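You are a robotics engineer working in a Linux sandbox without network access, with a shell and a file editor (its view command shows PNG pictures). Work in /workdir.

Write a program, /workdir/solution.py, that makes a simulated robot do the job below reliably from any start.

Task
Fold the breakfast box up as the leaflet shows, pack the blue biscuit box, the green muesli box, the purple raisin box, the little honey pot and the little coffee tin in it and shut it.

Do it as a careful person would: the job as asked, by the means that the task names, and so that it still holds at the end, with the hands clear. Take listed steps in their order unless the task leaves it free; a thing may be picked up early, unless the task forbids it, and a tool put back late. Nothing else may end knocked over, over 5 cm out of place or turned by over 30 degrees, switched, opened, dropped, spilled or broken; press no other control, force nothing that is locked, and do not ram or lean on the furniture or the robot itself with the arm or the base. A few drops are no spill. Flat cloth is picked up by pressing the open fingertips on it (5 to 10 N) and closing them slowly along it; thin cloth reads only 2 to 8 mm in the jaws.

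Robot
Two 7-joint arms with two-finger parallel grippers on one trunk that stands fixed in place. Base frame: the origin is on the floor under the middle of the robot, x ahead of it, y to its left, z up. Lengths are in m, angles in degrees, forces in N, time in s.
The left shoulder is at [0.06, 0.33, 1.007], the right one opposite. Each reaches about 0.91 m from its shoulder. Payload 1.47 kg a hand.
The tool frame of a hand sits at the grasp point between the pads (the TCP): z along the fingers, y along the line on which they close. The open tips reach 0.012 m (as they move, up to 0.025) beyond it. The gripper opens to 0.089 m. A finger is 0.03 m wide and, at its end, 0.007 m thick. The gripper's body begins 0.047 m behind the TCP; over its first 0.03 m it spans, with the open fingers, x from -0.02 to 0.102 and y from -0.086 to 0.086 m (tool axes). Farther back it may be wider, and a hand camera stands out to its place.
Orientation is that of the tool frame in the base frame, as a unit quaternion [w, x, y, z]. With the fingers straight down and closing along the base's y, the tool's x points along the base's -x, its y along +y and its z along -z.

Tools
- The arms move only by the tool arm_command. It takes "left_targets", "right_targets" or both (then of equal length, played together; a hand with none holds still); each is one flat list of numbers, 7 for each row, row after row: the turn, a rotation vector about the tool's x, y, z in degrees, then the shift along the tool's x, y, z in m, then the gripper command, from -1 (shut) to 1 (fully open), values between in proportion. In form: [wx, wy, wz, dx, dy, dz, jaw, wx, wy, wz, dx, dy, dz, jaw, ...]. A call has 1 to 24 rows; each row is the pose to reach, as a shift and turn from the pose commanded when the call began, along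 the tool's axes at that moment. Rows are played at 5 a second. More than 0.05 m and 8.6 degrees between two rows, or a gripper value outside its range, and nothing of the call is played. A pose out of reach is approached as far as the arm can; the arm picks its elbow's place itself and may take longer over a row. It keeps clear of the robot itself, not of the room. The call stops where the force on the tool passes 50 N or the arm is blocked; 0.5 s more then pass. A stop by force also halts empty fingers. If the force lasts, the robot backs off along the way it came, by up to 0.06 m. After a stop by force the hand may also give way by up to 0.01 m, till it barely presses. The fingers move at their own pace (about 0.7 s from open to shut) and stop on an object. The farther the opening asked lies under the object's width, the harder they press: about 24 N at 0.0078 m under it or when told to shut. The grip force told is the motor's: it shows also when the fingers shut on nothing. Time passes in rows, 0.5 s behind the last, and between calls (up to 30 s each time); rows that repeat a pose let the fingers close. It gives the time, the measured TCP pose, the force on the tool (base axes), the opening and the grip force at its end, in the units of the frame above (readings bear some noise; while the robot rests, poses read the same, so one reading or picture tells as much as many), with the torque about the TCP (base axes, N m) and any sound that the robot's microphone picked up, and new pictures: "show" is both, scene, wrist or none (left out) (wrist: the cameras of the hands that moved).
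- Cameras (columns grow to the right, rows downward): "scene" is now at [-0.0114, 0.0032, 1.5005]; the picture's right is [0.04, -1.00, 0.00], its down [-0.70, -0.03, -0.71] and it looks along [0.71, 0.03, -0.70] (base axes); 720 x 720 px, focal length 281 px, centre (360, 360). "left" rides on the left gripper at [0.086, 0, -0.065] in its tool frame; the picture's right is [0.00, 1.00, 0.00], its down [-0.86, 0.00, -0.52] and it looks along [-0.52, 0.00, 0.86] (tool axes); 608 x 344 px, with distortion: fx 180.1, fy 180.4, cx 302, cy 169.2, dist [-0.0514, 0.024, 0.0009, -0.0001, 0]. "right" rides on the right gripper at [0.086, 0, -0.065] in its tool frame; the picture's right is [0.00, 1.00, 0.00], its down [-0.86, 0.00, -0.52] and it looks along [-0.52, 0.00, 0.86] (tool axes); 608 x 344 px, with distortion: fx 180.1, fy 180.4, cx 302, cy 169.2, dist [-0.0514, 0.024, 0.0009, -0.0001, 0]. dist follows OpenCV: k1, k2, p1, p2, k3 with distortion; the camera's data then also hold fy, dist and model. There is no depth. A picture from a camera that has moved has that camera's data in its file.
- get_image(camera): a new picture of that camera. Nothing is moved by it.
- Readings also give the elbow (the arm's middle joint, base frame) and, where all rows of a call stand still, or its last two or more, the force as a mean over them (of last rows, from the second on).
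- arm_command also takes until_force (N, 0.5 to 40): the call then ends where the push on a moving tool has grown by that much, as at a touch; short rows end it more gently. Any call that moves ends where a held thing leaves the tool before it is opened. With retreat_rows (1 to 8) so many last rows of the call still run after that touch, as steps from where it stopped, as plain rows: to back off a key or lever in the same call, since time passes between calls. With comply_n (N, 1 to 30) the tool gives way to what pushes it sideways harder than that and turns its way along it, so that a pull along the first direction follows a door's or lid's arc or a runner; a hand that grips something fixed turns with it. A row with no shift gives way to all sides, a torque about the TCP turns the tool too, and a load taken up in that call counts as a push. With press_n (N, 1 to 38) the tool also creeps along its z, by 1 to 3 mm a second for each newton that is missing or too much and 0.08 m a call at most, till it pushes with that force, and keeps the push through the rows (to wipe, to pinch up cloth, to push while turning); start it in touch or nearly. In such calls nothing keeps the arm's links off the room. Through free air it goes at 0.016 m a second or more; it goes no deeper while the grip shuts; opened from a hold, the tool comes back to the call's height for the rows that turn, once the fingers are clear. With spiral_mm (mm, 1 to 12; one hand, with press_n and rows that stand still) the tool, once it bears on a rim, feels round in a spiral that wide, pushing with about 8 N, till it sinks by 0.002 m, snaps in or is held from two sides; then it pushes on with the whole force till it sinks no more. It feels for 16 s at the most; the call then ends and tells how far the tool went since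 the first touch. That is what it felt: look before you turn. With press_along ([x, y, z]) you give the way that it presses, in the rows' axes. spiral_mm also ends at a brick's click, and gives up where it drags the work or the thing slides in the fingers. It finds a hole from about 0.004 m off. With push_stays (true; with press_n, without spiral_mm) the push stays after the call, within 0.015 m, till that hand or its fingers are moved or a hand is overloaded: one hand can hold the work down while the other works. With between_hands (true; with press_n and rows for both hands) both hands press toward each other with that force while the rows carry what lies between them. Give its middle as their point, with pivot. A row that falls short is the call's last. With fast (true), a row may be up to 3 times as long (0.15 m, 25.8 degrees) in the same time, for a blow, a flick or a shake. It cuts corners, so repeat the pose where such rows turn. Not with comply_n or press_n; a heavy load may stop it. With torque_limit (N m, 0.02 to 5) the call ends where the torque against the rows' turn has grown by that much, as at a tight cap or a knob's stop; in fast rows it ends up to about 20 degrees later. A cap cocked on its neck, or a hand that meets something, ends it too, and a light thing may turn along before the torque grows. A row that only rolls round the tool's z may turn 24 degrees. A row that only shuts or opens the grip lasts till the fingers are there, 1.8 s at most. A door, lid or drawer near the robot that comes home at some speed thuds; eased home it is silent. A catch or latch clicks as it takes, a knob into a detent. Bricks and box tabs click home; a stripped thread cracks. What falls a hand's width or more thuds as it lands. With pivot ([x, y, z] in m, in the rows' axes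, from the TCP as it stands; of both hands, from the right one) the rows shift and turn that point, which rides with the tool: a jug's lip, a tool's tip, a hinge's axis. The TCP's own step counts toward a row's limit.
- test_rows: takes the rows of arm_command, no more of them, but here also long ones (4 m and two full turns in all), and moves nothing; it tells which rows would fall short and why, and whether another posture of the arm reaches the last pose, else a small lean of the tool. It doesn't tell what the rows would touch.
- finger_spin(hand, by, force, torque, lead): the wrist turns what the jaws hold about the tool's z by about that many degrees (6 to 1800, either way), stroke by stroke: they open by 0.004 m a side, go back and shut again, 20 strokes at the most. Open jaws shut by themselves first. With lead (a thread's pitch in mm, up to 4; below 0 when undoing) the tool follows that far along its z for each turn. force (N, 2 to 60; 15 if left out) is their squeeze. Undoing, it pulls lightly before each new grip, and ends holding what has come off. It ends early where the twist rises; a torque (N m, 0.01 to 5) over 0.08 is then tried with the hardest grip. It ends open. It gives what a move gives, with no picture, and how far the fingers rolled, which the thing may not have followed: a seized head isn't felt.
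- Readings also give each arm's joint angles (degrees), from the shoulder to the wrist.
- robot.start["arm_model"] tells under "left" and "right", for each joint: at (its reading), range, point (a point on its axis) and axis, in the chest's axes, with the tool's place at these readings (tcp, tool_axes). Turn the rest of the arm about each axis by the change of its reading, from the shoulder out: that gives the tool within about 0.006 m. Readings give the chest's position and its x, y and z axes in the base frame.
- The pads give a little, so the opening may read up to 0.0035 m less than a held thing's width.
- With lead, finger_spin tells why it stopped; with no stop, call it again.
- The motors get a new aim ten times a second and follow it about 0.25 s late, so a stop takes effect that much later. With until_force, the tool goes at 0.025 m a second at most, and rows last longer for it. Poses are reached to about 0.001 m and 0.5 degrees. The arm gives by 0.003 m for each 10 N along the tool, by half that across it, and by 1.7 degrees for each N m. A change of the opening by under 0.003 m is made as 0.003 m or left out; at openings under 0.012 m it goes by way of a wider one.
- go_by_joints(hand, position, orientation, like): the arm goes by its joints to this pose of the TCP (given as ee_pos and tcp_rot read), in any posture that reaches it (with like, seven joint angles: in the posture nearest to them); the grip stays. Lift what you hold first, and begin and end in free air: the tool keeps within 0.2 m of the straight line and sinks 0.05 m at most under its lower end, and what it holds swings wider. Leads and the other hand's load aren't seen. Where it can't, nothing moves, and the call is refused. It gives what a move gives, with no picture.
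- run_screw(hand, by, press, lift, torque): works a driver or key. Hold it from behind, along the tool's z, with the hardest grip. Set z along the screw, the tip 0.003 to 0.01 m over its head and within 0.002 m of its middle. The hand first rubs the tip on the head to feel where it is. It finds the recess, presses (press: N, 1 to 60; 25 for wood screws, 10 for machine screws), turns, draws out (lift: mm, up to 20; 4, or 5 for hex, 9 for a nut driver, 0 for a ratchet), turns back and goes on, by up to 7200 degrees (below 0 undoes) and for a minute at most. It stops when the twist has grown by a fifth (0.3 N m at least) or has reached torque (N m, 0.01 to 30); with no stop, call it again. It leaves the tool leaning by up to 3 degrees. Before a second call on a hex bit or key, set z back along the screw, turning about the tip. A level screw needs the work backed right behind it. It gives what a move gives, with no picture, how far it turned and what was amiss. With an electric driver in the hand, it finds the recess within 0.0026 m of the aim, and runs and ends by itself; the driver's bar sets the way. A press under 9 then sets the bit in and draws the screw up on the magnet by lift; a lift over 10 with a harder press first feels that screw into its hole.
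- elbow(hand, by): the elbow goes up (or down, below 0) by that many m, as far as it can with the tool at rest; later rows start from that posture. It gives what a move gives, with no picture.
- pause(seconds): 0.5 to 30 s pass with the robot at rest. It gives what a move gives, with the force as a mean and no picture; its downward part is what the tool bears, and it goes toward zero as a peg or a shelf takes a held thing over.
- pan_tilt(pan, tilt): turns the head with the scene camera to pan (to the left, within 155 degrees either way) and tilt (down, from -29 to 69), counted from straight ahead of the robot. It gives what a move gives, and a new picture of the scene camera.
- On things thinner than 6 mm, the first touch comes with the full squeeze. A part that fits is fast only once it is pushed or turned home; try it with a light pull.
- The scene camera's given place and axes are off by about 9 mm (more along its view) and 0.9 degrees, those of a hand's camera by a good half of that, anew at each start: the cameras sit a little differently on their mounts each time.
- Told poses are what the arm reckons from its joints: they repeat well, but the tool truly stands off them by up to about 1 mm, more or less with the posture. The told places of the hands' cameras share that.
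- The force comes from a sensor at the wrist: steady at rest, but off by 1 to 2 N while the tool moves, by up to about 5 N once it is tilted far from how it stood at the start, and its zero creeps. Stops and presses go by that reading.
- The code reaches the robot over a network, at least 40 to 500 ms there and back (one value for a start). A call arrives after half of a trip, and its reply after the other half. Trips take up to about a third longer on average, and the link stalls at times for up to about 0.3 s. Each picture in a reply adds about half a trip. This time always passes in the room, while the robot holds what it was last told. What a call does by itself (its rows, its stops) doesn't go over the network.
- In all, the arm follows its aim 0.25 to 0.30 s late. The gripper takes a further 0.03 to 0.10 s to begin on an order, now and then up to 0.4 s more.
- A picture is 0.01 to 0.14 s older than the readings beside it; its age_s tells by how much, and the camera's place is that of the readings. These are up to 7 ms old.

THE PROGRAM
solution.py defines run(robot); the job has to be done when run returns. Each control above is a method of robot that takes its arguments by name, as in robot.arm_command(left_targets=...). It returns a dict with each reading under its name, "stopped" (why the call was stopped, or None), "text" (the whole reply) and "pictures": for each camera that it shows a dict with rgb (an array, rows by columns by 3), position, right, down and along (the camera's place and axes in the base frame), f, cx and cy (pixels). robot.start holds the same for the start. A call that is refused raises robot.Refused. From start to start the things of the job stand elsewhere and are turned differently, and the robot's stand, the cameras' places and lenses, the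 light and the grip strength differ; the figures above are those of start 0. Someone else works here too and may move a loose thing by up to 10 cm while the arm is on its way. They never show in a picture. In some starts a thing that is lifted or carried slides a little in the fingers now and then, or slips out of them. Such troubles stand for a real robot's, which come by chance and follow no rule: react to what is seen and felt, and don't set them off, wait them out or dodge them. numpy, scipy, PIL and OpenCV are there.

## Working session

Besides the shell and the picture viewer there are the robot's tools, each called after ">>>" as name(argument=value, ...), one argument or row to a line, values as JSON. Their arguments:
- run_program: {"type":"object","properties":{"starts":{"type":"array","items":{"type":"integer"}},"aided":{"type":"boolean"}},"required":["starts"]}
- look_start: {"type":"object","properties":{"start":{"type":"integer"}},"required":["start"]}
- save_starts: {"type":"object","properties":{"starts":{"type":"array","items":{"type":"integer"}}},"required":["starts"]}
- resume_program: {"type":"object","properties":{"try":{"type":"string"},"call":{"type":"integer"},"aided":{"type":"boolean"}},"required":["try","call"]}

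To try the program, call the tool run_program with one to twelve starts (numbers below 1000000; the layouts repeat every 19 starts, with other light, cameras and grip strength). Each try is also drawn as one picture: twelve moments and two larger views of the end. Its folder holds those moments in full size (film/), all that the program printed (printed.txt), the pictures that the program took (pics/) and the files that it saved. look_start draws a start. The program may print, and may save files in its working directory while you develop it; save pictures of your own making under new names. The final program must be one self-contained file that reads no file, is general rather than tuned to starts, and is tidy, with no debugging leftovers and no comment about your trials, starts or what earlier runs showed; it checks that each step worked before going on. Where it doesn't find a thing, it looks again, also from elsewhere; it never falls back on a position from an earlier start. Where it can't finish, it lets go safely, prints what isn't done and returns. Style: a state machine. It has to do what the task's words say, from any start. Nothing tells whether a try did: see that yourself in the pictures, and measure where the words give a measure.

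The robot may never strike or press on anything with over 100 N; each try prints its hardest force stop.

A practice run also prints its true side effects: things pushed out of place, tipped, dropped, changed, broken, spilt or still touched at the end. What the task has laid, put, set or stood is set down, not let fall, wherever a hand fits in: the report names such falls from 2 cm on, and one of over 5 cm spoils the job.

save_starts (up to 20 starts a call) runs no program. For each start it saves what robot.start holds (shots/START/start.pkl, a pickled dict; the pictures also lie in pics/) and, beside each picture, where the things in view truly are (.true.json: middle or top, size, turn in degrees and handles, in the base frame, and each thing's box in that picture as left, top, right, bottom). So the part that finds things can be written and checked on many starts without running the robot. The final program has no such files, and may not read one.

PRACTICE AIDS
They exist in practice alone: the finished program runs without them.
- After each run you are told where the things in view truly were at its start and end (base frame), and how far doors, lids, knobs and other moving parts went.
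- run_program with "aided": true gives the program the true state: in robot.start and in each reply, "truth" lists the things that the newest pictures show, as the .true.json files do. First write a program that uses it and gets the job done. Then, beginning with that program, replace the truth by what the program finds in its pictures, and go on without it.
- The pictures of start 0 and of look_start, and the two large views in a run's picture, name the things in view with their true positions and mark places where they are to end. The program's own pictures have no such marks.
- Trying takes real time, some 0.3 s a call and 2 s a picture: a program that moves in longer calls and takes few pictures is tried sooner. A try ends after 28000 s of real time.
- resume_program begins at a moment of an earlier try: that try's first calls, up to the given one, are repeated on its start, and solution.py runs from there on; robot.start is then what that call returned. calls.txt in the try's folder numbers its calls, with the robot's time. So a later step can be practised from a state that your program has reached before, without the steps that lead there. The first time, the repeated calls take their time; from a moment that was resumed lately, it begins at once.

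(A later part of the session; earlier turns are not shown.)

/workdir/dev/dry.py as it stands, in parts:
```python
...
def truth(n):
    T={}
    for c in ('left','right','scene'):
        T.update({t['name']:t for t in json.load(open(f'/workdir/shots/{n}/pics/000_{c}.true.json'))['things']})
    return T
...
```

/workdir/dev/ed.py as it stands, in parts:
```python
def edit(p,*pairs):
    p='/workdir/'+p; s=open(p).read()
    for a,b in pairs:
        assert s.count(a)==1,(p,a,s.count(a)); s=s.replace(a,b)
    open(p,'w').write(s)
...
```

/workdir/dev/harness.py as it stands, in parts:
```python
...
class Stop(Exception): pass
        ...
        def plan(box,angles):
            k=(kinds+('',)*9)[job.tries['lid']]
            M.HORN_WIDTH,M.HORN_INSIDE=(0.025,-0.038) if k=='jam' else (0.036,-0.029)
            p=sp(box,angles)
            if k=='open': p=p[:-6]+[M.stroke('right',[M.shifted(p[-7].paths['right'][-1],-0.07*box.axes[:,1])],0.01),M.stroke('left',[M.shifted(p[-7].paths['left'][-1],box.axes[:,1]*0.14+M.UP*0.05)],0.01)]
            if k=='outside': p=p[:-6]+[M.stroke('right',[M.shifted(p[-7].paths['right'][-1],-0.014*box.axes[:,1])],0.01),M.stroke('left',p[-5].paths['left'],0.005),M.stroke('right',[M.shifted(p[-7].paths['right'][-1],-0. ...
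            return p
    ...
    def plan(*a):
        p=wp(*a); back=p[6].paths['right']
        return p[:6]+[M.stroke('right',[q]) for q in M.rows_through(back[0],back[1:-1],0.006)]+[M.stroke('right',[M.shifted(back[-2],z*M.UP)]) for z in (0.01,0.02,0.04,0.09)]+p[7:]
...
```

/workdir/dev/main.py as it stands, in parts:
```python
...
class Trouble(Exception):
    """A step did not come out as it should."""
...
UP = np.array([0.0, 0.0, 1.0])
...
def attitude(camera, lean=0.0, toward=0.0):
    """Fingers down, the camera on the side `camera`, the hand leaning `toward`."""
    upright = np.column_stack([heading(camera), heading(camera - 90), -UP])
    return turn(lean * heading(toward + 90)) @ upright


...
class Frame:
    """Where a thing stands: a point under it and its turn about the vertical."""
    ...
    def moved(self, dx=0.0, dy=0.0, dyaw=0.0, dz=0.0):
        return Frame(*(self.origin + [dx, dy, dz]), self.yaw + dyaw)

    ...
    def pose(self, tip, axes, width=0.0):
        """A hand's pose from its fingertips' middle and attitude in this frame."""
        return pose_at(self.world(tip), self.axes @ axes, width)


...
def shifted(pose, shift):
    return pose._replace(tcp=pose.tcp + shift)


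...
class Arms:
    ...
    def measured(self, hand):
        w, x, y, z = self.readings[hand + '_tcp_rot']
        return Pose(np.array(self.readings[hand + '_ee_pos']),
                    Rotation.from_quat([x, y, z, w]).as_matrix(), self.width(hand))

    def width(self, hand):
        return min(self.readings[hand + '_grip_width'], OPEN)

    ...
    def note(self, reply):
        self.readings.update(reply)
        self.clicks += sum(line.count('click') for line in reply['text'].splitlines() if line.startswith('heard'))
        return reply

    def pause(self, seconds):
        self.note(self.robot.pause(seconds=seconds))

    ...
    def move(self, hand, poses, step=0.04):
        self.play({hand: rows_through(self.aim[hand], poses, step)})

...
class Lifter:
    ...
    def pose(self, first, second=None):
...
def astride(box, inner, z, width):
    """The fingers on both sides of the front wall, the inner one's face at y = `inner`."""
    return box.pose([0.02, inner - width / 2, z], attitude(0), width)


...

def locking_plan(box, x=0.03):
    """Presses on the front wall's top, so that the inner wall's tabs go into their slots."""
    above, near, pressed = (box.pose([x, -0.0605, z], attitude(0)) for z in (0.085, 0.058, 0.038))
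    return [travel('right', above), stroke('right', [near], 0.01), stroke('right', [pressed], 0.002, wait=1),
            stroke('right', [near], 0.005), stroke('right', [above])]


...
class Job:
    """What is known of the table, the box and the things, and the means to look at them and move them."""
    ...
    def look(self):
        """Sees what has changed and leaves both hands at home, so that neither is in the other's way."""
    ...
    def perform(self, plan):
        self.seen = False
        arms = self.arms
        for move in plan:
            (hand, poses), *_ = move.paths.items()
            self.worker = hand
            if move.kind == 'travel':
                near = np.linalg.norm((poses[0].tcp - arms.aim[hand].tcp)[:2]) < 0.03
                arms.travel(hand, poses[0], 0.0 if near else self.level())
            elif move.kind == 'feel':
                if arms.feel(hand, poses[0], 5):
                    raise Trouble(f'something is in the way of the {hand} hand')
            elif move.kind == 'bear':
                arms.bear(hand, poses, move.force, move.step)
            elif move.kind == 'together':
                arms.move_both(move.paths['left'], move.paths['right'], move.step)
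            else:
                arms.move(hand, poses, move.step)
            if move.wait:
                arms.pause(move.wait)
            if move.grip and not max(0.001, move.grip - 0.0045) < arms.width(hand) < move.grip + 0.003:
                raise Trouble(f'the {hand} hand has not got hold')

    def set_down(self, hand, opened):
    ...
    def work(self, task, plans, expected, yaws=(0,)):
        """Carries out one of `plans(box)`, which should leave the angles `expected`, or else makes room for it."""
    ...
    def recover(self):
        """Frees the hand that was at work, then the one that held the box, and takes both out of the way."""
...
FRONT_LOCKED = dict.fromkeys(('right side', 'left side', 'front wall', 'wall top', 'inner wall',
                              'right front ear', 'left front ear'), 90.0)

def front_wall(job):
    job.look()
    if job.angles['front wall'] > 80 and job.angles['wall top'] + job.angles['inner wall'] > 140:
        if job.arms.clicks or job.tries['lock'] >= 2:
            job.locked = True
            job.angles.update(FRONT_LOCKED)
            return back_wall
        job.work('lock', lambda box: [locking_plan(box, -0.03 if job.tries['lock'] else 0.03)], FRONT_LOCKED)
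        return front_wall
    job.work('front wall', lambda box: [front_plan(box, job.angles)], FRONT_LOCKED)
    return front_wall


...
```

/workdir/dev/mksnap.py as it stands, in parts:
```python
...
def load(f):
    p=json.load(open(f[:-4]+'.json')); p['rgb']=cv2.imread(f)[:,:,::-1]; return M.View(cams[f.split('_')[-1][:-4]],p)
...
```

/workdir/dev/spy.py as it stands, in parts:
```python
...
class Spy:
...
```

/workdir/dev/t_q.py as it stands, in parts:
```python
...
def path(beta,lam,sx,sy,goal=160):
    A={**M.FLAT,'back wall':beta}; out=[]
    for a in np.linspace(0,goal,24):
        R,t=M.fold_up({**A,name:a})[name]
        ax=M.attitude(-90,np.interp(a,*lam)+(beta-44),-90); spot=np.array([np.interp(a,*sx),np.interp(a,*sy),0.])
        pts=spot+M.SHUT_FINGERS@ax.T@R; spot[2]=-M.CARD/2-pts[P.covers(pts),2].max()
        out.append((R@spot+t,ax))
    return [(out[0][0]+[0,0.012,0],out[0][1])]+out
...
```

```bash
cd /workdir && cat > dev/lockdiag.py <<'F'
import numpy as np, main as M
from spy import Spy
def go(robot,n,presses):
    spy=Spy(robot,n); job=M.Job(spy); spy.job=job
    print(robot.start['text'][-600:])
    job.arms.note(spy.get_image(camera='scene'))
    t=spy.truth['breakfast box']; print(t)
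    job.box=M.Frame(t['centre'][0],t['centre'][1],t['centre'][2]-0.002,t['yaw'])
    import pickle
    h=pickle.loads(list(pickle.load(open('/workdir/runs/064_start201/snaps.pkl','rb')).values())[-1])[1]
    job.table=h['table']; job.box=M.Frame(t['centre'][0],t['centre'][1],job.table.height,t['yaw']); print(job.box)
    job.angles.update(M.FRONT_LOCKED)
    job.arms.pause(0.5)
    for p in presses:
        try: job.perform(p(job.box))
        except M.Trouble as e: print('TROUBLE',e)
        job.arms.note(spy.get_image(camera='scene'))
F
cat > solution.py <<'F'
import sys; sys.path.insert(0,'/workdir/dev'); sys.dont_write_bytecode=True
import lockdiag, main as M
def run(robot): lockdiag.go(robot,186,[lambda b:M.locking_plan(b,0.03),lambda b:M.locking_plan(b,-0.03),lambda b:M.locking_plan(b,0.0)])
F
```

```text
(no output)
```

>>> resume_program(
  try="063_start201",
  call=186,
  aided=true,
)

```text
start 201: the program ran to its end; ended at 621 s after 23 calls; force stops 0; side effects: none; picture: runs/065_start201/film.png
truly, at the start (base frame, m): breakfast box middle [0.586, 0.031, 0.741], turned -98.0 degrees; blue biscuit box middle [0.504, 0.311, 0.75], turned 95.0 degrees; breakfast box inside top [0.588, 0.031, 0.743], turned -98.0 degrees; green muesli box middle [0.773, -0.315, 0.75], turned 84.0 degrees; purple raisin box middle [0.711, 0.213, 0.749], turned 43.0 degrees; little honey pot middle [0.785, -0.402, 0.75], turned -39.0 degrees; little coffee tin middle [0.635, 0.349, 0.75], turned -98.0 degrees; breakfast box left front ear middle [0.512, 0.169, 0.741], turned to -0.0 degrees (shut 90.0, open 0.0); breakfast box right front ear middle [0.477, -0.081, 0.741], turned to -0.0 degrees (shut 90.0, open 0.0); breakfast box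 right side middle [0.569, -0.094, 0.741], turned to 0.0 degrees (shut 90.0, open 0.0); breakfast box left side middle [0.604, 0.157, 0.741], turned to 0.0 degrees (shut 90.0, open 0.0); breakfast box wall top middle [0.467, 0.048, 0.741], turned to -0.0 degrees (shut 90.0, open 0.0); breakfast box front wall middle [0.495, 0.044, 0.741], turned to -0.0 degrees (shut 90.0, open 0.0); breakfast box inner wall middle [0.44, 0.052, 0.741], turned to -0.0 degrees (shut 90.0, open 0.0); breakfast box right back ear middle [0.659, -0.107, 0.741], turned to 0.0 degrees (shut 90.0, open 0.0); breakfast box left back ear middle [0.694, 0.144, 0.741], turned to 0.0 degrees (shut 90.0, open 0.0)
truly, at the end (base frame, m): breakfast box middle [0.549, -0.036, 0.742], turned 0.0 degrees; blue biscuit box middle [0.504, 0.311, 0.75], turned 95.0 degrees; breakfast box inside top [0.549, -0.034, 0.743], turned 0.0 degrees; green muesli box middle [0.773, -0.315, 0.75], turned 84.0 degrees; purple raisin box middle [0.72, 0.421, 0.749], turned 43.0 degrees; little honey pot middle [0.785, -0.402, 0.75], turned -39.0 degrees; little coffee tin middle [0.635, 0.349, 0.75], turned -98.0 degrees; breakfast box wall top middle [0.549, -0.1, 0.793], turned to 73.9 degrees (shut 90.0, open 0.0); breakfast box inner wall middle [0.549, -0.093, 0.769], turned to 97.5 degrees (shut 90.0, open 0.0); breakfast box front wall middle [0.549, -0.103, 0.767], turned to 89.0 degrees (shut 90.0, open 0.0); breakfast box left front ear middle [0.476, -0.1, 0.767], turned to 89.5 degrees (shut 90.0, open 0.0); breakfast box right front ear middle [0.622, -0.099, 0.767], turned to 89.5 degrees (shut 90.0, open 0.0); breakfast box left side middle [0.447, -0.036, 0.767], turned to 88.3 degrees (shut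 90.0, open 0.0); breakfast box right side middle [0.651, -0.036, 0.767], turned to 88.3 degrees (shut 90.0, open 0.0); breakfast box left back ear middle [0.475, 0.027, 0.767], turned to 88.9 degrees (shut 90.0, open 0.0); breakfast box right back ear middle [0.623, 0.028, 0.767], turned to 87.9 degrees (shut 90.0, open 0.0)
truly, parts that move: breakfast box left front ear turns from 90 (shut) to 0 (open) degrees: -0 at the start, -2.3 to 144.2 on the way, 89.5 at the end; breakfast box right front ear turns from 90 (shut) to 0 (open) degrees: -0 at the start, -1.7 to 143.6 on the way, 89.5 at the end; breakfast box right side turns from 90 (shut) to 0 (open) degrees: 0 at the start, 0 to 135.2 on the way, 88.3 at the end; breakfast box left side turns from 90 (shut) to 0 (open) degrees: 0 at the start, 0 to 135.5 on the way, 88.3 at the end; breakfast box wall top turns from 90 (shut) to 0 (open) degrees: -0 at the start, -0 to 98.2 on the way, 73.9 at the end; breakfast box front wall turns from 90 (shut) to 0 (open) degrees: -0 at the start, -0.1 to 90.6 on the way, 89 at the end; breakfast box inner wall turns from 90 (shut) to 0 (open) degrees: -0 at the start, -0 to 104.3 on the way, 97.5 at the end; breakfast box right back ear turns from 90 (shut) to 0 (open) degrees: 0 at the start, -1.7 to 151 on the way, 87.9 at the end
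```

```bash
cd /workdir && cp v/main_063.py solution.py; cut -c1-330 runs/065_start201/log.txt; sed -n 160,180p src/c_plans.py;  sed -n 120,200p src/c_plans.py
```

```text
taken
187  box(542,-41,1;0,0) FW=89 lfE=90 WT=71 pic:scene
{'name': 'breakfast box', 'centre': [0.542, -0.041, 0.741], 'size': [0.203, 0.133, 0.003], 'yaw': 0.0, 'tilt': 0, 'foot_top_z': [0.74, 0.743]}
<main.Frame object at 0x7fe394206a50>
188 pause l(-242,461,220) F(0,-1,0) w89 q[-6,-46,-12,153,-9,73,-12] r(-242,-379,220) F(-1,0,0) w89 q[-33,-45,10,153,7,72,-28] box(0,0,1;0,0)
189 travel r(29,-61,85) F(-1,0,0) w0 q[-10,30,40,104,-24,55,40] IW=104 lbE=89 lS=89 rbE=88 rfE=90 rS=88
190  r(29,-61,57) F(-1,0,0) w0 q[-9,33,38,105,-26,51,41]
191  r(32,-59,53) F(-8,-4,29) w0 q[-10,34,39,104,-28,51,42] box(3,1,1;0,0)
192 pause l(-243,461,220) F(0,0,0) w89 q[-6,-46,-12,153,-9,73,-12] r(32,-59,53) F(-7,-4,29) w0 q[-10,34,39,104,-28,51,42] IW=102
193  r(29,-61,56) F(-1,0,0) w0 q[-10,34,39,105,-27,52,42]
194  r(29,-62,83) F(0,0,0) w0 q[-11,31,40,104,-25,54,40]
195  pic:scene
196 travel r(-31,-60,85) F(-1,0,0) w0 q[-14,21,44,117,-20,49,41]
197  r(-31,-61,56) F(0,0,0) w0 q[-12,24,42,118,-23,46,43]
198  r(-28,-58,53) F(-8,-4,32) w0 q[-12,25,41,118,-24,45,43] box(5,3,1;0,0) WT=72
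199 pause l(-243,460,220) F(0,0,0) w89 q[-6,-46,-12,153,-9,73,-12] r(-28,-58,53) F(-8,-4,32) w0 q[-12,25,41,118,-24,45,43] IW=100
200  r(-31,-60,57) F(0,0,0) w0 q[-12,24,41,118,-23,46,43]
201  r(-31,-61,83) F(0,0,0) w0 q[-15,21,45,118,-20,49,41]
202  pic:scene
203 travel r(-1,-60,85) F(0,0,0) w0 q[-13,26,42,111,-23,52,41]
204  r(-1,-60,56) F(0,0,0) w0 q[-11,29,40,112,-25,48,42]
205  r(2,-58,53) F(-7,-5,30) w0 q[-10,30,40,111,-26,48,43] box(7,5,1;0,0)
206 pause l(-243,460,220) F(0,0,0) w89 q[-6,-46,-12,153,-9,73,-12] r(2,-58,53) F(-7,-5,30) w0 q[-10,30,40,111,-26,48,43] IW=98
207  r(-1,-61,56) F(0,0,0) w0 q[-11,29,40,112,-25,48,42]
208  r(-1,-61,83) F(0,-1,0) w0 q[-12,26,41,111,-22,52,40]
209  pic:scene
        start = min(start, 90) - 32
        moves += [travel(worker, behind(sign, start, 0.075)), feel(worker, behind(sign, start)),
                  stroke(worker, [behind(sign, angle) for angle in np.linspace(start, goal, 20)], 0.012, wait=5),
                  stroke(worker, [behind(sign, angle) for angle in np.linspace(goal, 70, 6)]
                         + [behind(sign, 70, 0.075)])]
    return moves + release


def on_panel(crease, radius, angle, off=0.0):
    """A point `off` outside a panel that rises from a crease along x at this angle to the table."""
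    return crease + [0.0, radius * cosd(angle) + off * sind(angle), radius * sind(angle) - off * cosd(angle)]


def astride(box, inner, z, width):
    """The fingers on both sides of the front wall, the inner one's face at y = `inner`."""
    return box.pose([0.02, inner - width / 2, z], attitude(0), width)


def curling(box, angles):
    """The moves that raise the front wall and crease its top, and the poses that then bring the fingers astride it."""
    lifter = Lifter('right', box, (0.0, -HALF_DEPTH), -90, 0.1045, 0.045)
            moves = self.catch(bite)
        else:
            out, z = self.at_edge(max(lowest, min(start, goal) - 12), bite)
            moves = [travel(self.hand, self.pose((out + bite + 0.012, z + 0.07))),
                     feel(self.hand, self.pose((out + bite + 0.012, z)))]
        angles = np.linspace(max(lowest, min(start, goal) - 12), goal, 20)
        return moves + [self.stroke([self.at_edge(angle, bite) for angle in angles], 0.012)]

    def on_face(self, angles):
        radius = self.length - 0.012
        return [(radius * cosd(angle) + CARD / 2 * sind(angle), radius * sind(angle) + CARD / 2 * (1 - cosd(angle)))
                for angle in angles]

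    def fold(self, start, goal, bite):
        """Raises the panel and bends it on to `goal`, where it is held so that the crease sets."""
        moves = self.lift(start, 90, bite)
        if goal > 95:
            moves.append(self.stroke(self.on_face(np.linspace(95, goal, 10)), 0.01, wait=8))
        return moves + [self.stroke(self.on_face(np.linspace(goal, 90, 5)) + [(0.03, 0.04), (0.035, 0.08)], 0.02)]


def side_plan(box, angles, sign, worker, camera, holding):
    """Folds a side up while the other hand holds the base down with the attitude `holding`."""
    hold, release = press(OTHER[worker], box, (-sign * 0.03, 0.0), holding, 17)
    lifter = Lifter(worker, box, (sign * HALF_LENGTH, 0.0), 90 - 90 * sign, 0.0505, OPEN, camera)
    return hold + lifter.fold(angles[SIDE_NAME[sign] + ' side'], 140, 0.007) + release


def ear_plan(box, end, ears):
    """Sweeps ears in at the front (end -1) or the back (1); `ears` gives each side's angle and how far to bend it."""
    worker = 'left' if end > 0 else 'right'
    axes = attitude(90 * end)

    def behind(sign, angle, z=0.016):
        gap = CARD / 2 + FINGER_HALF_WIDTH * abs(sind(angle)) + 0.013 * abs(cosd(angle))
        return box.pose([sign * (HALF_LENGTH - 0.04 * sind(angle) + gap * cosd(angle)),
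                         end * (EAR_HINGE + 0.04 * cosd(angle) + gap * sind(angle)), z], axes)

    moves, release = press(OTHER[worker], box, (0.0, -end * 0.105), attitude(-90 * end, 15, -90 * end), 17)
    for sign, (start, goal) in ears.items():
        start = min(start, 90) - 32
        moves += [travel(worker, behind(sign, start, 0.075)), feel(worker, behind(sign, start)),
                  stroke(worker, [behind(sign, angle) for angle in np.linspace(start, goal, 20)], 0.012, wait=5),
                  stroke(worker, [behind(sign, angle) for angle in np.linspace(goal, 70, 6)]
                         + [behind(sign, 70, 0.075)])]
    return moves + release


def on_panel(crease, radius, angle, off=0.0):
    """A point `off` outside a panel that rises from a crease along x at this angle to the table."""
    return crease + [0.0, radius * cosd(angle) + off * sind(angle), radius * sind(angle) - off * cosd(angle)]


def astride(box, inner, z, width):
    """The fingers on both sides of the front wall, the inner one's face at y = `inner`."""
    return box.pose([0.02, inner - width / 2, z], attitude(0), width)


def curling(box, angles):
    """The moves that raise the front wall and crease its top, and the poses that then bring the fingers astride it."""
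    lifter = Lifter('right', box, (0.0, -HALF_DEPTH), -90, 0.1045, 0.045)
    moves = lifter.lift(angles['front wall'], 80, 0.007) + [
        lifter.stroke([(0.01, 0.09), (0.0, 0.09), (-0.01, 0.088), (-0.02, 0.082), (-0.03, 0.074),
                       (-0.038, 0.064), (-0.04, 0.056), (-0.04, 0.048)], 0.004, wait=3),
        lifter.stroke([(-0.034, 0.08), (0.0, 0.11), (0.05, 0.12)], 0.006),
        travel('right', astride(box, -0.13, 0.12, 0.04)),
        stroke('right', [astride(box, -0.125, 0.08, 0.04), astride(box, -0.045, 0.08, 0.04)], 0.01)]
    return moves, [astride(box, -0.033, 0.065, 0.04)] + [astride(box, -0.03, z, 0.039) for z in (0.054, 0.046)]


def scooping(box, angles):
    """Like `curling`, for a wall that is curled already: the lower finger of the leaning hand pushes it up."""
    def around(angle, lean=45, width=0.07):
        finger = on_panel(np.array([0.02, -HALF_DEPTH, 0.0]), 0.04, 180 - angle, -0.002)
        return box.pose(finger + width / 2 * np.array([0, cosd(lean), sind(lean)]), attitude(0, lean, -90), width)

    rising = [around(angle) for angle in np.linspace(min(angles['front wall'], 90) - 12, 90, 8)]
    return ([travel('right', drawn_back(rising[0], 0.07)), feel('right', rising[0]), stroke('right', rising, 0.006)],
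            [around(90, 30, 0.05), around(90, 15, 0.041)])
```

```bash
cd /workdir && cat >> dev/lockdiag.py <<'F'

def squeeze(robot,n,plan):
    import pickle
    spy=Spy(robot,n); job=M.Job(spy); spy.job=job
    h=pickle.loads(list(pickle.load(open('/workdir/runs/064_start201/snaps.pkl','rb')).values())[-1])[1]
    job.table=h['table']; t=spy.truth.get('breakfast box'); print(t)
    m=job.arms.measured('right'); b=M.Frame(0.54,-0.04,job.table.height,0.0)
    d=m.tcp-M.astride(b,-0.042,0.007,0.027).tcp; job.box=b.moved(d[0],d[1]); print(d)
    job.arms.aim['right']=M.astride(job.box,-0.042,0.007,0.027)
    job.arms.aim['left']=job.arms.aim['left']._replace(width=0.0)
    job.angles.update(M.FRONT_LOCKED)
    print(robot.start['text'])
    try: job.perform(plan(job.box))
    except M.Trouble as e: print('TROUBLE',e)
    job.arms.note(spy.get_image(camera='scene'))

def original(box):
    S,A=M.stroke,M.astride
    sq=[A(box,i,0.007,w) for i,w in ((-0.045,0.02),(-0.050,0.012),(-0.055,0.006),(-0.06,0.0),(-0.063,0.0)) for _ in range(4)]
    return [S('right',sq,wait=6),S('right',[A(box,-0.063,0.014,0.0)]*4,0.002,wait=6),
            S('right',[A(box,-0.063,0.014,0.0)],0.002,wait=6),
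            S('right',[A(box,-0.063,0.021,0.0)]*4,0.002,wait=6),
            S('right',[A(box,-0.048,z,0.03) for z in (0.014,0.014,0.014,0.08)],0.03),*M.locking_plan(box)]
F
cat > solution.py <<'F'
import sys; sys.path.insert(0,'/workdir/dev'); sys.dont_write_bytecode=True
import lockdiag, main as M
def run(robot): lockdiag.squeeze(robot,172,lockdiag.original)
F
for f in runs/*/log.txt; do if grep -q "== back_wall" $f && grep -q "== front_wall" $f; then echo -n "$(basename $(dirname $f)):$(grep -c 'heard: click' $f):$(grep 'heard: click' $f | grep -o click | wc -l) "; fi; done; echo
for f in runs/06[24]*/log.txt runs/05*/log.txt; do n=$(grep -n 'heard: click' $f | head -1 | cut -d: -f1); [ -n "$n" ] && echo "$(basename $(dirname $f)) $(sed -n "$((n-8)),$((n))p" $f | grep -o ' r([^)]*) F([^)]*) w[0-9]*' | awk '{printf "%s ",$3}')"; done
```

```text
034_start9:1:2 035_start26:1:2 035_start32:1:2 035_start37:1:2 038_start56:1:2 038_start57:1:2 038_start64:1:2 038_start70:1:2 047_start136:1:2 047_start137:1:2 047_start139:1:2 047_start141:1:2 054_start144:1:2 054_start145:1:2 054_start149:1:2 054_start152:1:2 062_start150:1:2 062_start161:1:2 062_start163:1:2 062_start164:1:2 062_start165:1:2 062_start166:1:2 062_start167:1:2 062_start168:1:2 062_start170:1:2 062_start171:1:2 062_start173:1:2 062_start184:1:2 
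062_start150 w27 w20 w18 w9 w9 w30 w0 w0 w0 
062_start161 w27 w20 w18 w10 w9 w30 w0 w0 w0 
062_start163 w26 w20 w16 w9 w9 w30 w0 w0 w0 
062_start164 w26 w20 w19 w9 w9 w30 w0 w0 w0 
062_start165 w27 w22 w20 w9 w9 w30 w0 w0 w0 
062_start166 w26 w19 w9 w9 w9 w30 w0 w0 w0 
062_start167 w27 w22 w20 w9 w9 w30 w0 w0 w0 
062_start168 w26 w22 w17 w9 w9 w30 w0 w0 w0 
062_start170 w26 w20 w9 w9 w9 w30 w0 w0 w0 
062_start171 w23 w21 w12 w9 w30 w0 w0 w0 w0 
062_start173 w26 w20 w19 w9 w9 w30 w0 w0 w0 
062_start184 w27 w17 w15 w9 w9 w30 w0 w0 w0 
064_start158 w0 w0 w0 
064_start160 w88 w88 w0 w0 w0 w0 
064_start169 w89 w89 w0 w0 w0 w0 
064_start201 w27 w23 w21 w17 w10 w30 w0 w0 w0 
054_start144 w89 w89 w0 w0 w0 w0 
054_start145 w26 w21 w20 w14 w9 w30 w0 w0 w0 
054_start149 w27 w20 w18 w9 w9 w30 w0 w0 w0 
054_start152 w26 w21 w18 w9 w9 w30 w0 w0 w0 
056_start149 w27 w19 w18 w10 w10 w30 w0 w0 w0 
```

>>> resume_program(
  try="063_start201",
  call=172,
  aided=true,
)

```text
start 201: the program ran to its end; ended at 587 s after 17 calls; force stops 0; side effects: brekkie left side is still touched; picture: runs/066_start201/film.png
truly, at the start (base frame, m): breakfast box middle [0.586, 0.031, 0.741], turned -98.0 degrees; blue biscuit box middle [0.504, 0.311, 0.75], turned 95.0 degrees; breakfast box inside top [0.588, 0.031, 0.743], turned -98.0 degrees; green muesli box middle [0.773, -0.315, 0.75], turned 84.0 degrees; purple raisin box middle [0.711, 0.213, 0.749], turned 43.0 degrees; little honey pot middle [0.785, -0.402, 0.75], turned -39.0 degrees; little coffee tin middle [0.635, 0.349, 0.75], turned -98.0 degrees; breakfast box left front ear middle [0.512, 0.169, 0.741], turned to -0.0 degrees (shut 90.0, open 0.0); breakfast box right front ear middle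 [0.477, -0.081, 0.741], turned to -0.0 degrees (shut 90.0, open 0.0); breakfast box right side middle [0.569, -0.094, 0.741], turned to 0.0 degrees (shut 90.0, open 0.0); breakfast box left side middle [0.604, 0.157, 0.741], turned to 0.0 degrees (shut 90.0, open 0.0); breakfast box wall top middle [0.467, 0.048, 0.741], turned to -0.0 degrees (shut 90.0, open 0.0); breakfast box front wall middle [0.495, 0.044, 0.741], turned to -0.0 degrees (shut 90.0, open 0.0); breakfast box inner wall middle [0.44, 0.052, 0.741], turned to -0.0 degrees (shut 90.0, open 0.0); breakfast box right back ear middle [0.659, -0.107, 0.741], turned to 0.0 degrees (shut 90.0, open 0.0); breakfast box left back ear middle [0.694, 0.144, 0.741], turned to 0.0 degrees (shut 90.0, open 0.0)
truly, at the end (base frame, m): breakfast box middle [0.542, -0.04, 0.741], turned 0.0 degrees; blue biscuit box middle [0.504, 0.311, 0.75], turned 95.0 degrees; breakfast box inside top [0.542, -0.039, 0.743], turned 0.0 degrees; green muesli box middle [0.773, -0.315, 0.75], turned 84.0 degrees; purple raisin box middle [0.72, 0.421, 0.749], turned 43.0 degrees; little honey pot middle [0.785, -0.402, 0.75], turned -39.0 degrees; little coffee tin middle [0.635, 0.349, 0.75], turned -98.0 degrees; breakfast box left side middle [0.44, -0.04, 0.767], turned to 89.4 degrees (shut 90.0, open 0.0); breakfast box left back ear middle [0.468, 0.023, 0.767], turned to 88.9 degrees (shut 90.0, open 0.0); breakfast box wall top middle [0.542, -0.104, 0.791], turned to 90.9 degrees (shut 90.0, open 0.0); breakfast box inner wall middle [0.542, -0.1, 0.767], turned to 88.2 degrees (shut 90.0, open 0.0); breakfast box front wall middle [0.542, -0.107, 0.767], turned to 89.4 degrees (shut 90.0, open 0.0); breakfast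 box right front ear middle [0.615, -0.104, 0.767], turned to 89.6 degrees (shut 90.0, open 0.0); breakfast box left front ear middle [0.47, -0.104, 0.767], turned to 89.6 degrees (shut 90.0, open 0.0); breakfast box back wall middle [0.542, 0.051, 0.742], turned to 0.2 degrees (shut 90.0, open 0.0); breakfast box right side middle [0.644, -0.04, 0.767], turned to 89.4 degrees (shut 90.0, open 0.0)
truly, parts that move: breakfast box left front ear turns from 90 (shut) to 0 (open) degrees: -0 at the start, -2.3 to 144.2 on the way, 89.6 at the end; breakfast box right front ear turns from 90 (shut) to 0 (open) degrees: -0 at the start, -1.7 to 143.6 on the way, 89.6 at the end; breakfast box right side turns from 90 (shut) to 0 (open) degrees: 0 at the start, 0 to 135.2 on the way, 89.4 at the end; breakfast box left side turns from 90 (shut) to 0 (open) degrees: 0 at the start, 0 to 135.5 on the way, 89.4 at the end; breakfast box wall top turns from 90 (shut) to 0 (open) degrees: -0 at the start, -0 to 98.2 on the way, 90.9 at the end; breakfast box front wall turns from 90 (shut) to 0 (open) degrees: -0 at the start, -0.1 to 90.6 on the way, 89.4 at the end; breakfast box inner wall turns from 90 (shut) to 0 (open) degrees: -0 at the start, -0 to 109.2 on the way, 88.2 at the end; breakfast box right back ear turns from 90 (shut) to 0 (open) degrees: 0 at the start, -1.7 to 151 on the way, 88 at the end
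```

```bash
cd /workdir && cp v/main_063.py solution.py; cut -c1-330 runs/066_start201/log.txt
```

```text
{'name': 'breakfast box', 'centre': [0.542, -0.04, 0.741], 'size': [0.203, 0.133, 0.003], 'yaw': 0.0, 'tilt': 0, 'foot_top_z': [0.74, 0.743]}
[0.0008 0.0015 0.0047]
clock: 533.6
left_ee_pos: [0.4404, -0.0109, 0.7708]
left_tcp_rot: [0.006, 0.707, 0.707, -0.001]
left_contact_force: [0.9, 0.1, 14.6]
left_ft_torque: [-0.07, 0.14, 0.16]
left_grip_width: 0.0032
left_grip_force: 18.4
left_joint angles: [12.0, 28.7, 30.5, 118.9, -23.3, 37.4, 148.0]
left_elbow: [0.231, 0.2661, 1.242]
right_ee_pos: [0.5608, -0.094, 0.777]
right_tcp_rot: [-0.003, 1.0, -0.001, 0.004]
right_contact_force: [-0.4, -0.7, 6.0]
right_ft_torque: [0.11, -0.09, 0.02]
right_grip_width: 0.0273
right_grip_force: 2.7
right_joint angles: [-6.5, 36.4, 35.0, 107.8, -28.9, 44.3, 44.3]
right_elbow: [0.27, -0.324, 1.2172]
right joints allow a turn about the tool's z of: [170.0, -240.0]
chest position: [-0.0002, 0.0001, 1.007]
chest axes: [[1.0, 0.0, 0.0003], [0.0, 1.0, 0.0], [-0.0003, 0.0, 1.0]]
head pan, tilt: [-0.1, 51.9]
173  r(19,-59,11) F(-1,4,5) w23 q[-8,36,36,108,-30,44,45] box(1,-3,1;0,0) FW=89 IW=68 lbE=89 lfE=90 lS=90 rfE=90 rS=90 WT=93
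174 pause l(-100,27,6) F(1,-1,14) w3 q[12,29,30,119,-24,37,148] r(20,-60,11) F(-1,3,5) w22 q[-8,36,36,108,-30,44,44] IW=73 WT=90
175  r(18,-63,13) F(-1,2,-3) w18 q[-9,36,36,109,-30,44,45] box(0,-4,3;-1,1) IW=87 WT=80
176 pause l(-101,26,6) F(0,-1,14) w3 q[12,29,30,119,-24,37,148] r(19,-63,13) F(-2,1,-2) w17 q[-9,36,36,109,-30,44,44] IW=93 WT=76
177  r(20,-65,14) F(-1,-3,-2) w10 q[-8,36,36,108,-30,45,44] IW=109 WT=71
178 pause l(-101,27,6) F(1,-1,14) w3 q[12,29,30,119,-24,37,148] r(20,-65,14) F(-1,-3,-2) w10 q[-8,36,36,108,-30,45,44]
179  r(19,-65,20) F(-1,-3,-6) w10 q[-8,35,36,109,-30,45,44] box(1,-2,8;0,3) lS=92
180 pause l(-101,27,6) F(-1,1,15) w3 q[12,28,30,120,-24,36,148] r(19,-65,20) F(-1,-3,-6) w10 q[-8,35,36,109,-29,45,44]
181  r(19,-65,81) F(-1,0,0) w30 q[-11,29,40,107,-23,52,40] box(1,-2,1;0,0) IW=104 lS=89 WT=75
182 travel r(29,-62,86) F(-1,0,0) w0 q[-10,30,40,104,-23,54,40]
183 travel r(30,-61,85) F(-1,0,0) w0 q[-10,30,40,104,-23,54,40]
184  r(30,-61,58) F(-1,0,0) w0 q[-9,33,38,105,-25,51,41]
185  r(30,-59,51) F(-11,-4,26) w0 q[-9,34,38,104,-27,51,42] FW=90 IW=89 WT=90  ## heard: click, click
186 pause l(-100,27,5) F(3,-2,11) w3 q[12,29,30,119,-24,37,148] r(30,-59,51) F(-11,-4,26) w0 q[-9,34,38,104,-27,51,42]
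187  r(30,-61,58) F(-1,0,0) w0 q[-10,33,39,105,-26,51,41]
188  r(30,-61,84) F(0,0,0) w0 q[-10,31,40,104,-24,54,40]
189  pic:scene
```

```bash
cd /workdir && grep -n "grip=" src/*.py | grep wait; grep -n "locking_plan\|'lock'" src/*.py; grep -n "def work" -A42 src/d_job.py
python3 - <<'F'
import sys; sys.path.insert(0,'dev')
from ed import edit
edit('src/d_job.py',
("""            if move.grip and not max(0.001, move.grip - 0.0045) < arms.width(hand) < move.grip + 0.003:
                raise Trouble(f'the {hand} hand has not got hold')
""","""            if move.grip and not self.gets_hold(hand, move):
                raise Trouble(f'the {hand} hand has not got hold')

    def gets_hold(self, hand, move):
        \"\"\"Whether the fingers shut on what the move is to grip; card that yields slowly is eased up and given time.\"\"\"
        arms, widest = self.arms, move.grip + 0.003
        for _ in range(4 if move.wait else 0):
            if arms.width(hand) >= widest:
                arms.move(hand, [shifted(arms.aim[hand], 0.0015 * UP)])
                arms.pause(move.wait)
        return max(0.001, move.grip - 0.0045) < arms.width(hand) < widest
"""))
edit('src/c_plans.py',
("def locking_plan(box, x=0.03):","def locking_plan(box):"),
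("box.pose([x, -0.0605, z], attitude(0)) for z in (0.085","box.pose([0.03, -0.0605, z], attitude(0)) for z in (0.085"))
edit('src/e_states.py',
("""def front_wall(job):
    job.look()
    if job.angles['front wall'] > 80 and job.angles['wall top'] + job.angles['inner wall'] > 140:
        if job.arms.clicks or job.tries['lock'] >= 2:
            job.locked = True
            job.angles.update(FRONT_LOCKED)
            return back_wall
        job.work('lock', lambda box: [locking_plan(box, -0.03 if job.tries['lock'] else 0.03)], FRONT_LOCKED)
        return front_wall
""","""def front_wall(job):
    \"\"\"The wall looks much the same with its tabs beside their slots, so it counts as locked only after their click.\"\"\"
    job.look()
    if job.arms.clicks and job.angles['front wall'] > 80 and job.angles['wall top'] + job.angles['inner wall'] > 140:
        job.locked = True
        job.angles.update(FRONT_LOCKED)
        return back_wall
"""))
F
./build.sh; diff v/main_063.py dev/main.py; awk 'length>120' dev/main.py
cat >> dev/lockdiag.py <<'F'

def machine(robot,n):
    import pickle
    spy=Spy(robot,n); job=M.Job(spy); spy.job=job
    snaps=pickle.load(open('/workdir/runs/064_start201/snaps.pkl','rb'))
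    name,d,a,sp=pickle.loads(snaps[183]); job.__dict__.update(d)
    job.places={next(t for t in M.THINGS if t.name==k.name):v for k,v in job.places.items()}
    state=M.front_wall
    for i in range(4):
        print('==',state.__name__,job.arms.clicks,{k:round(v) for k,v in job.angles.items()})
        if state is not M.front_wall: break
        try: state=state(job)
        except M.Trouble as e: print('TROUBLE',e); job.recover()
F
cat > solution.py <<'F'
import sys; sys.path.insert(0,'/workdir/dev'); sys.dont_write_bytecode=True
import lockdiag, main as M
def run(robot): lockdiag.machine(robot,186)
F
```

```text
src/c_plans.py:20:def stroke(hand, poses, step=0.04, wait=0.0, grip=None):
src/c_plans.py:213:            stroke('right', [astride(box, -0.063, 0.014, 0.0)] * 4, 0.002, wait=6, grip=0.0115),
src/c_plans.py:308:            + [stroke('left', path[:13], wait=2, grip=CARD), stroke('left', path[13:])]
src/c_plans.py:215:            *locking_plan(box), stroke('left', [pinched], 0.004), *let_go('left', pinched)]
src/c_plans.py:218:def locking_plan(box, x=0.03):
src/e_states.py:81:        if job.arms.clicks or job.tries['lock'] >= 2:
src/e_states.py:85:        job.work('lock', lambda box: [locking_plan(box, -0.03 if job.tries['lock'] else 0.03)], FRONT_LOCKED)
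490:    def work(self, task, plans, expected, yaws=(0,)):
491-        """Carries out one of `plans(box)`, which should leave the angles `expected`, or else makes room for it."""
492-        def room_at(box):
493-            plan = best_plan(plans(box), self.room)
494-            return self.room(plan) if plan else -1
495-
496-        plan = np.abs(wrap(np.array(yaws) - self.box.yaw)).min() < 10 and best_plan(plans(self.box), self.room)
497-        if not plan:
498-            if not self.bring_box(room_at, yaws, self.station()):
499-                raise Trouble('there is no place where the hands get at the box')
500-        elif self.clear(np.vstack([swept_by(plan), box_balls(self.box, self.angles)])):
501-            self.count(task, 5)
502-            try:
503-                self.perform(plan)
504-            finally:
505-                self.expected = expected
506-
507-    def release(self, hand):
508-        """Sets down what the hand holds, lets go and backs off."""
509-        arms = self.arms
510-        loaded, arms.carrying = arms.carrying and arms.width(hand) > 0.025, None
511-        if loaded:
512-            arms.feel(hand, shifted(arms.aim[hand], UP * (self.table.height - tip_of(arms.aim[hand])[2])), 2.5)
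513-        opened = arms.aim[hand]._replace(width=min(OPEN, arms.width(hand) + 0.012))
514-        arms.move(hand, [opened] * 3 + [within_reach(hand, drawn_back(opened, 0.07))], 0.015)
515-
516-    def recover(self):
517-        """Frees the hand that was at work, then the one that held the box, and takes both out of the way."""
518-        arms = self.arms
519-        self.seen = False
520-        for hand in SIDEWAYS:
521-            arms.aim_at_measured(hand)
522-        for hand in sorted(SIDEWAYS, key=lambda hand: hand != self.worker):
523-            if np.linalg.norm(arms.aim[hand].tcp - Arms.home(hand).tcp) > 0.02:
524-                with suppress(Trouble):
525-                    self.release(hand)
526-        if self.table:
527-            self.go_home()
1030c1030
< def locking_plan(box, x=0.03):
---
> def locking_plan(box):
1032c1032
<     above, near, pressed = (box.pose([x, -0.0605, z], attitude(0)) for z in (0.085, 0.058, 0.038))
---
>     above, near, pressed = (box.pose([0.03, -0.0605, z], attitude(0)) for z in (0.085, 0.058, 0.038))
1571c1571
<             if move.grip and not max(0.001, move.grip - 0.0045) < arms.width(hand) < move.grip + 0.003:
---
>             if move.grip and not self.gets_hold(hand, move):
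1573a1574,1582
>     def gets_hold(self, hand, move):
>         """Whether the fingers shut on what the move is to grip; card that yields slowly is eased up and given time."""
>         arms, widest = self.arms, move.grip + 0.003
>         for _ in range(4 if move.wait else 0):
>             if arms.width(hand) >= widest:
>                 arms.move(hand, [shifted(arms.aim[hand], 0.0015 * UP)])
>                 arms.pause(move.wait)
>         return max(0.001, move.grip - 0.0045) < arms.width(hand) < widest
> 
1852a1862
>     """The wall looks much the same with its tabs beside their slots, so it counts as locked only after their click."""
1854,1860c1864,1867
<     if job.angles['front wall'] > 80 and job.angles['wall top'] + job.angles['inner wall'] > 140:
<         if job.arms.clicks or job.tries['lock'] >= 2:
<             job.locked = True
<             job.angles.update(FRONT_LOCKED)
<             return back_wall
<         job.work('lock', lambda box: [locking_plan(box, -0.03 if job.tries['lock'] else 0.03)], FRONT_LOCKED)
<         return front_wall
---
>     if job.arms.clicks and job.angles['front wall'] > 80 and job.angles['wall top'] + job.angles['inner wall'] > 140:
>         job.locked = True
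>         job.angles.update(FRONT_LOCKED)
>         return back_wall
```

>>> resume_program(
  try="063_start201",
  call=186,
  aided=true,
)

```text
start 201: the program ran to its end; ended at 735 s after 50 calls; force stops 0; side effects: none; picture: runs/067_start201/film.png
truly, at the start (base frame, m): breakfast box middle [0.586, 0.031, 0.741], turned -98.0 degrees; blue biscuit box middle [0.504, 0.311, 0.75], turned 95.0 degrees; breakfast box inside top [0.588, 0.031, 0.743], turned -98.0 degrees; green muesli box middle [0.773, -0.315, 0.75], turned 84.0 degrees; purple raisin box middle [0.711, 0.213, 0.749], turned 43.0 degrees; little honey pot middle [0.785, -0.402, 0.75], turned -39.0 degrees; little coffee tin middle [0.635, 0.349, 0.75], turned -98.0 degrees; breakfast box left front ear middle [0.512, 0.169, 0.741], turned to -0.0 degrees (shut 90.0, open 0.0); breakfast box right front ear middle [0.477, -0.081, 0.741], turned to -0.0 degrees (shut 90.0, open 0.0); breakfast box right side middle [0.569, -0.094, 0.741], turned to 0.0 degrees (shut 90.0, open 0.0); breakfast box left side middle [0.604, 0.157, 0.741], turned to 0.0 degrees (shut 90.0, open 0.0); breakfast box wall top middle [0.467, 0.048, 0.741], turned to -0.0 degrees (shut 90.0, open 0.0); breakfast box front wall middle [0.495, 0.044, 0.741], turned to -0.0 degrees (shut 90.0, open 0.0); breakfast box inner wall middle [0.44, 0.052, 0.741], turned to -0.0 degrees (shut 90.0, open 0.0); breakfast box right back ear middle [0.659, -0.107, 0.741], turned to 0.0 degrees (shut 90.0, open 0.0); breakfast box left back ear middle [0.694, 0.144, 0.741], turned to 0.0 degrees (shut 90.0, open 0.0)
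truly, at the end (base frame, m): breakfast box middle [0.542, -0.043, 0.742], turned 0.0 degrees; blue biscuit box middle [0.504, 0.311, 0.75], turned 95.0 degrees; breakfast box inside top [0.542, -0.041, 0.743], turned 0.0 degrees; green muesli box middle [0.773, -0.315, 0.75], turned 84.0 degrees; purple raisin box middle [0.72, 0.421, 0.749], turned 43.0 degrees; little honey pot middle [0.785, -0.402, 0.75], turned -39.0 degrees; little coffee tin middle [0.635, 0.349, 0.75], turned -98.0 degrees; breakfast box left lid wing middle [0.428, 0.139, 0.742], turned to 0.1 degrees (shut 90.0, open 0.0); breakfast box lid flap middle [0.544, 0.218, 0.741], turned to -0.0 degrees (shut 90.0, open 0.0); breakfast box wall top middle [0.542, -0.106, 0.792], turned to 89.4 degrees (shut 90.0, open 0.0); breakfast box lid middle [0.543, 0.136, 0.741], turned to 0.0 degrees (shut 90.0, open 0.0); breakfast box front wall middle [0.542, -0.109, 0.767], turned to 89.4 degrees (shut 90.0, open 0.0)
truly, parts that move: breakfast box left front ear turns from 90 (shut) to 0 (open) degrees: -0 at the start, -0 to 90.1 on the way, 89.6 at the end; breakfast box right front ear turns from 90 (shut) to 0 (open) degrees: -0 at the start, -0 to 108.6 on the way, 89.6 at the end; breakfast box right side turns from 90 (shut) to 0 (open) degrees: 0 at the start, 0 to 89.2 on the way, 89.2 at the end; breakfast box left side turns from 90 (shut) to 0 (open) degrees: 0 at the start, 0 to 90.9 on the way, 89.4 at the end; breakfast box wall top turns from 90 (shut) to 0 (open) degrees: -0 at the start, -0 to 89.4 on the way, 89.4 at the end; breakfast box front wall turns from 90 (shut) to 0 (open) degrees: -0 at the start, -0 to 90.5 on the way, 89.4 at the end; breakfast box inner wall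 turns from 90 (shut) to 0 (open) degrees: -0 at the start, -0 to 109.1 on the way, 89.8 at the end; breakfast box right back ear turns from 90 (shut) to 0 (open) degrees: 0 at the start, 0 to 87.9 on the way, 87.8 at the end
```

```bash
cd /workdir && cp v/main_063.py solution.py; cut -c1-250 runs/067_start201/log.txt | sed 's/ q\[[^]]*\]//g'
```

```text
== front_wall 0 {'base': 0, 'front wall': 0, 'wall top': 0, 'inner wall': 0, 'back wall': 0, 'lid': 0, 'flap': 0, 'right side': 76, 'right front ear': 84, 'right back ear': 87, 'right wing': 0, 'left side': 76, 'left front ear': 87, 'left back ear': 
187 view_of_box>travel l(-44,41,212) F(0,0,0) w89 box(1,-2,1;1,0) FW=89 IW=104 lbE=89 lS=89 rbE=88 rS=88 WT=71
188 view_of_box>travel l(-45,40,210) F(0,0,0) w89
189 look_at_box>view_of_box pic:left
190 go_home>travel l(-243,461,218) F(0,-1,0) w89 box(1,1,1;0,0)
191 searching_views>head_views pic:scene
192 work>travel l(-106,28,75) F(0,0,0) w40
193 work>feel l(-106,27,9) F(0,0,0) w40
194 front_wall>work l(-102,27,7) F(0,1,2) w3 box(-1,-0,1;0,0)
195 front_wall>work l(-102,27,7) F(-4,5,24) w3
196 work>travel r(19,-102,112) F(0,0,0) w70 FW=52 IW=59 rS=84 WT=54
197 work>feel r(20,-67,75) F(0,-1,2) w70 IW=56 rS=82  ## stopped in row 16 (right hand): touch
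TROUBLE something is in the way of the right hand
198 recover>release r(19,-118,127) F(0,0,0) w82 FW=48
199 recover>release l(-102,27,76) F(0,0,-1) w15 box(1,-0,2;0,0) lS=81
200 go_home>travel r(-240,-380,218) F(0,0,0) w89
201 go_home>travel r(-237,-381,220) F(0,0,0) w89
202 go_home>travel l(-243,460,219) F(0,-1,0) w89
== front_wall 0 {'base': 0, 'front wall': 89, 'wall top': 83, 'inner wall': 90, 'back wall': 0, 'lid': 0, 'flap': 0, 'right side': 89, 'right front ear': 92, 'right back ear': 87, 'right wing': 0, 'left side': 90, 'left front ear': 92, 'left back ear
203 view_of_box>travel r(-46,40,212) F(0,0,0) w89
204 view_of_box>travel r(-45,39,210) F(0,0,0) w89
205 look_at_box>view_of_box lfE=84 pic:right
206 go_home>travel r(-234,-381,220) F(-1,0,0) w89
207 go_home>travel r(-238,-381,220) F(0,0,0) w89
208 searching_views>head_views pic:scene
209 work>travel l(-104,28,75) F(0,0,0) w40
210 work>feel l(-105,28,9) F(0,-1,0) w40
211 front_wall>work l(-100,27,7) F(-1,1,3) w3 box(1,-2,1;1,0) lfE=87 lS=90
212 front_wall>work l(-100,27,7) F(-3,3,21) w3
213 work>travel r(20,-130,85) F(0,0,0) w70 rfE=82
214 work>feel r(20,-80,37) F(-2,0,2) w70 FW=51 rfE=86
215 front_wall>work r(21,-46,67) F(0,-4,0) w71 box(2,-2,3;1,1) FW=86 IW=53 lfE=89 rfE=109 WT=46
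216 front_wall>work r(21,-50,41) F(1,-2,2) w36 box(3,0,1;2,0) FW=89 IW=70 rfE=92 rS=84 WT=49
217 front_wall>work r(20,-55,9) F(-1,-1,2) w26 IW=82 rfE=90 rS=88 WT=78
218 front_wall>work r(20,-62,9) F(-1,0,2) w11 IW=109 WT=70
219 work>pause l(-98,27,6) F(0,2,18) w3 r(20,-63,9) F(0,-3,3) w10
220 front_wall>work r(19,-64,12) F(-1,-3,-4) w10 box(3,-1,4;1,2) WT=73
221 work>pause l(-99,27,6) F(-1,2,19) w3 r(19,-64,12) F(-1,-3,-3) w10 IW=106
222 front_wall>work r(20,-63,81) F(0,-1,0) w30 box(3,-1,1;1,0) IW=103 WT=76
223 work>travel r(30,-61,86) F(-1,-1,0) w0
224 front_wall>work r(30,-60,59) F(0,0,1) w0
225 front_wall>work r(30,-59,52) F(-11,-4,22) w0 FW=90 IW=91 WT=88  ## heard: click, click
226 work>pause l(-98,27,6) F(1,1,17) w3 r(30,-59,52) F(-10,-3,22) w0
227 front_wall>work r(30,-61,59) F(-1,0,0) w0
228 front_wall>work r(30,-61,86) F(-1,-1,0) w0
229 front_wall>work l(-100,27,6) F(0,1,0) w3 box(1,-1,2;1,0)
230 front_wall>work l(-100,28,76) F(0,0,-1) w34
== front_wall 2 {'base': 0, 'front wall': 29, 'wall top': 87, 'inner wall': 50, 'back wall': 0, 'lid': 0, 'flap': 0, 'right side': 80, 'right front ear': 99, 'right back ear': 87, 'right wing': 0, 'left side': 83, 'left front ear': 98, 'left back ear
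231 go_home>travel l(-245,459,219) F(0,0,0) w89
232 view_of_box>travel r(-45,39,212) F(0,0,0) w89
233 look_at_box>view_of_box pic:right
234 go_home>travel r(-239,-381,220) F(-1,0,0) w89
235 go_home>travel r(-238,-381,220) F(-1,0,1) w89 ELBOW 25  ## right hand out of reach, approached as far as the arm can: row 1
236 searching_views>head_views pic:scene
== back_wall 2 {'base': 0, 'front wall': 90, 'wall top': 90, 'inner wall': 90, 'back wall': 0, 'lid': 0, 'flap': 0, 'right side': 90, 'right front ear': 90, 'right back ear': 87, 'right wing': 0, 'left side': 90, 'left front ear': 90, 'left back ear'
```

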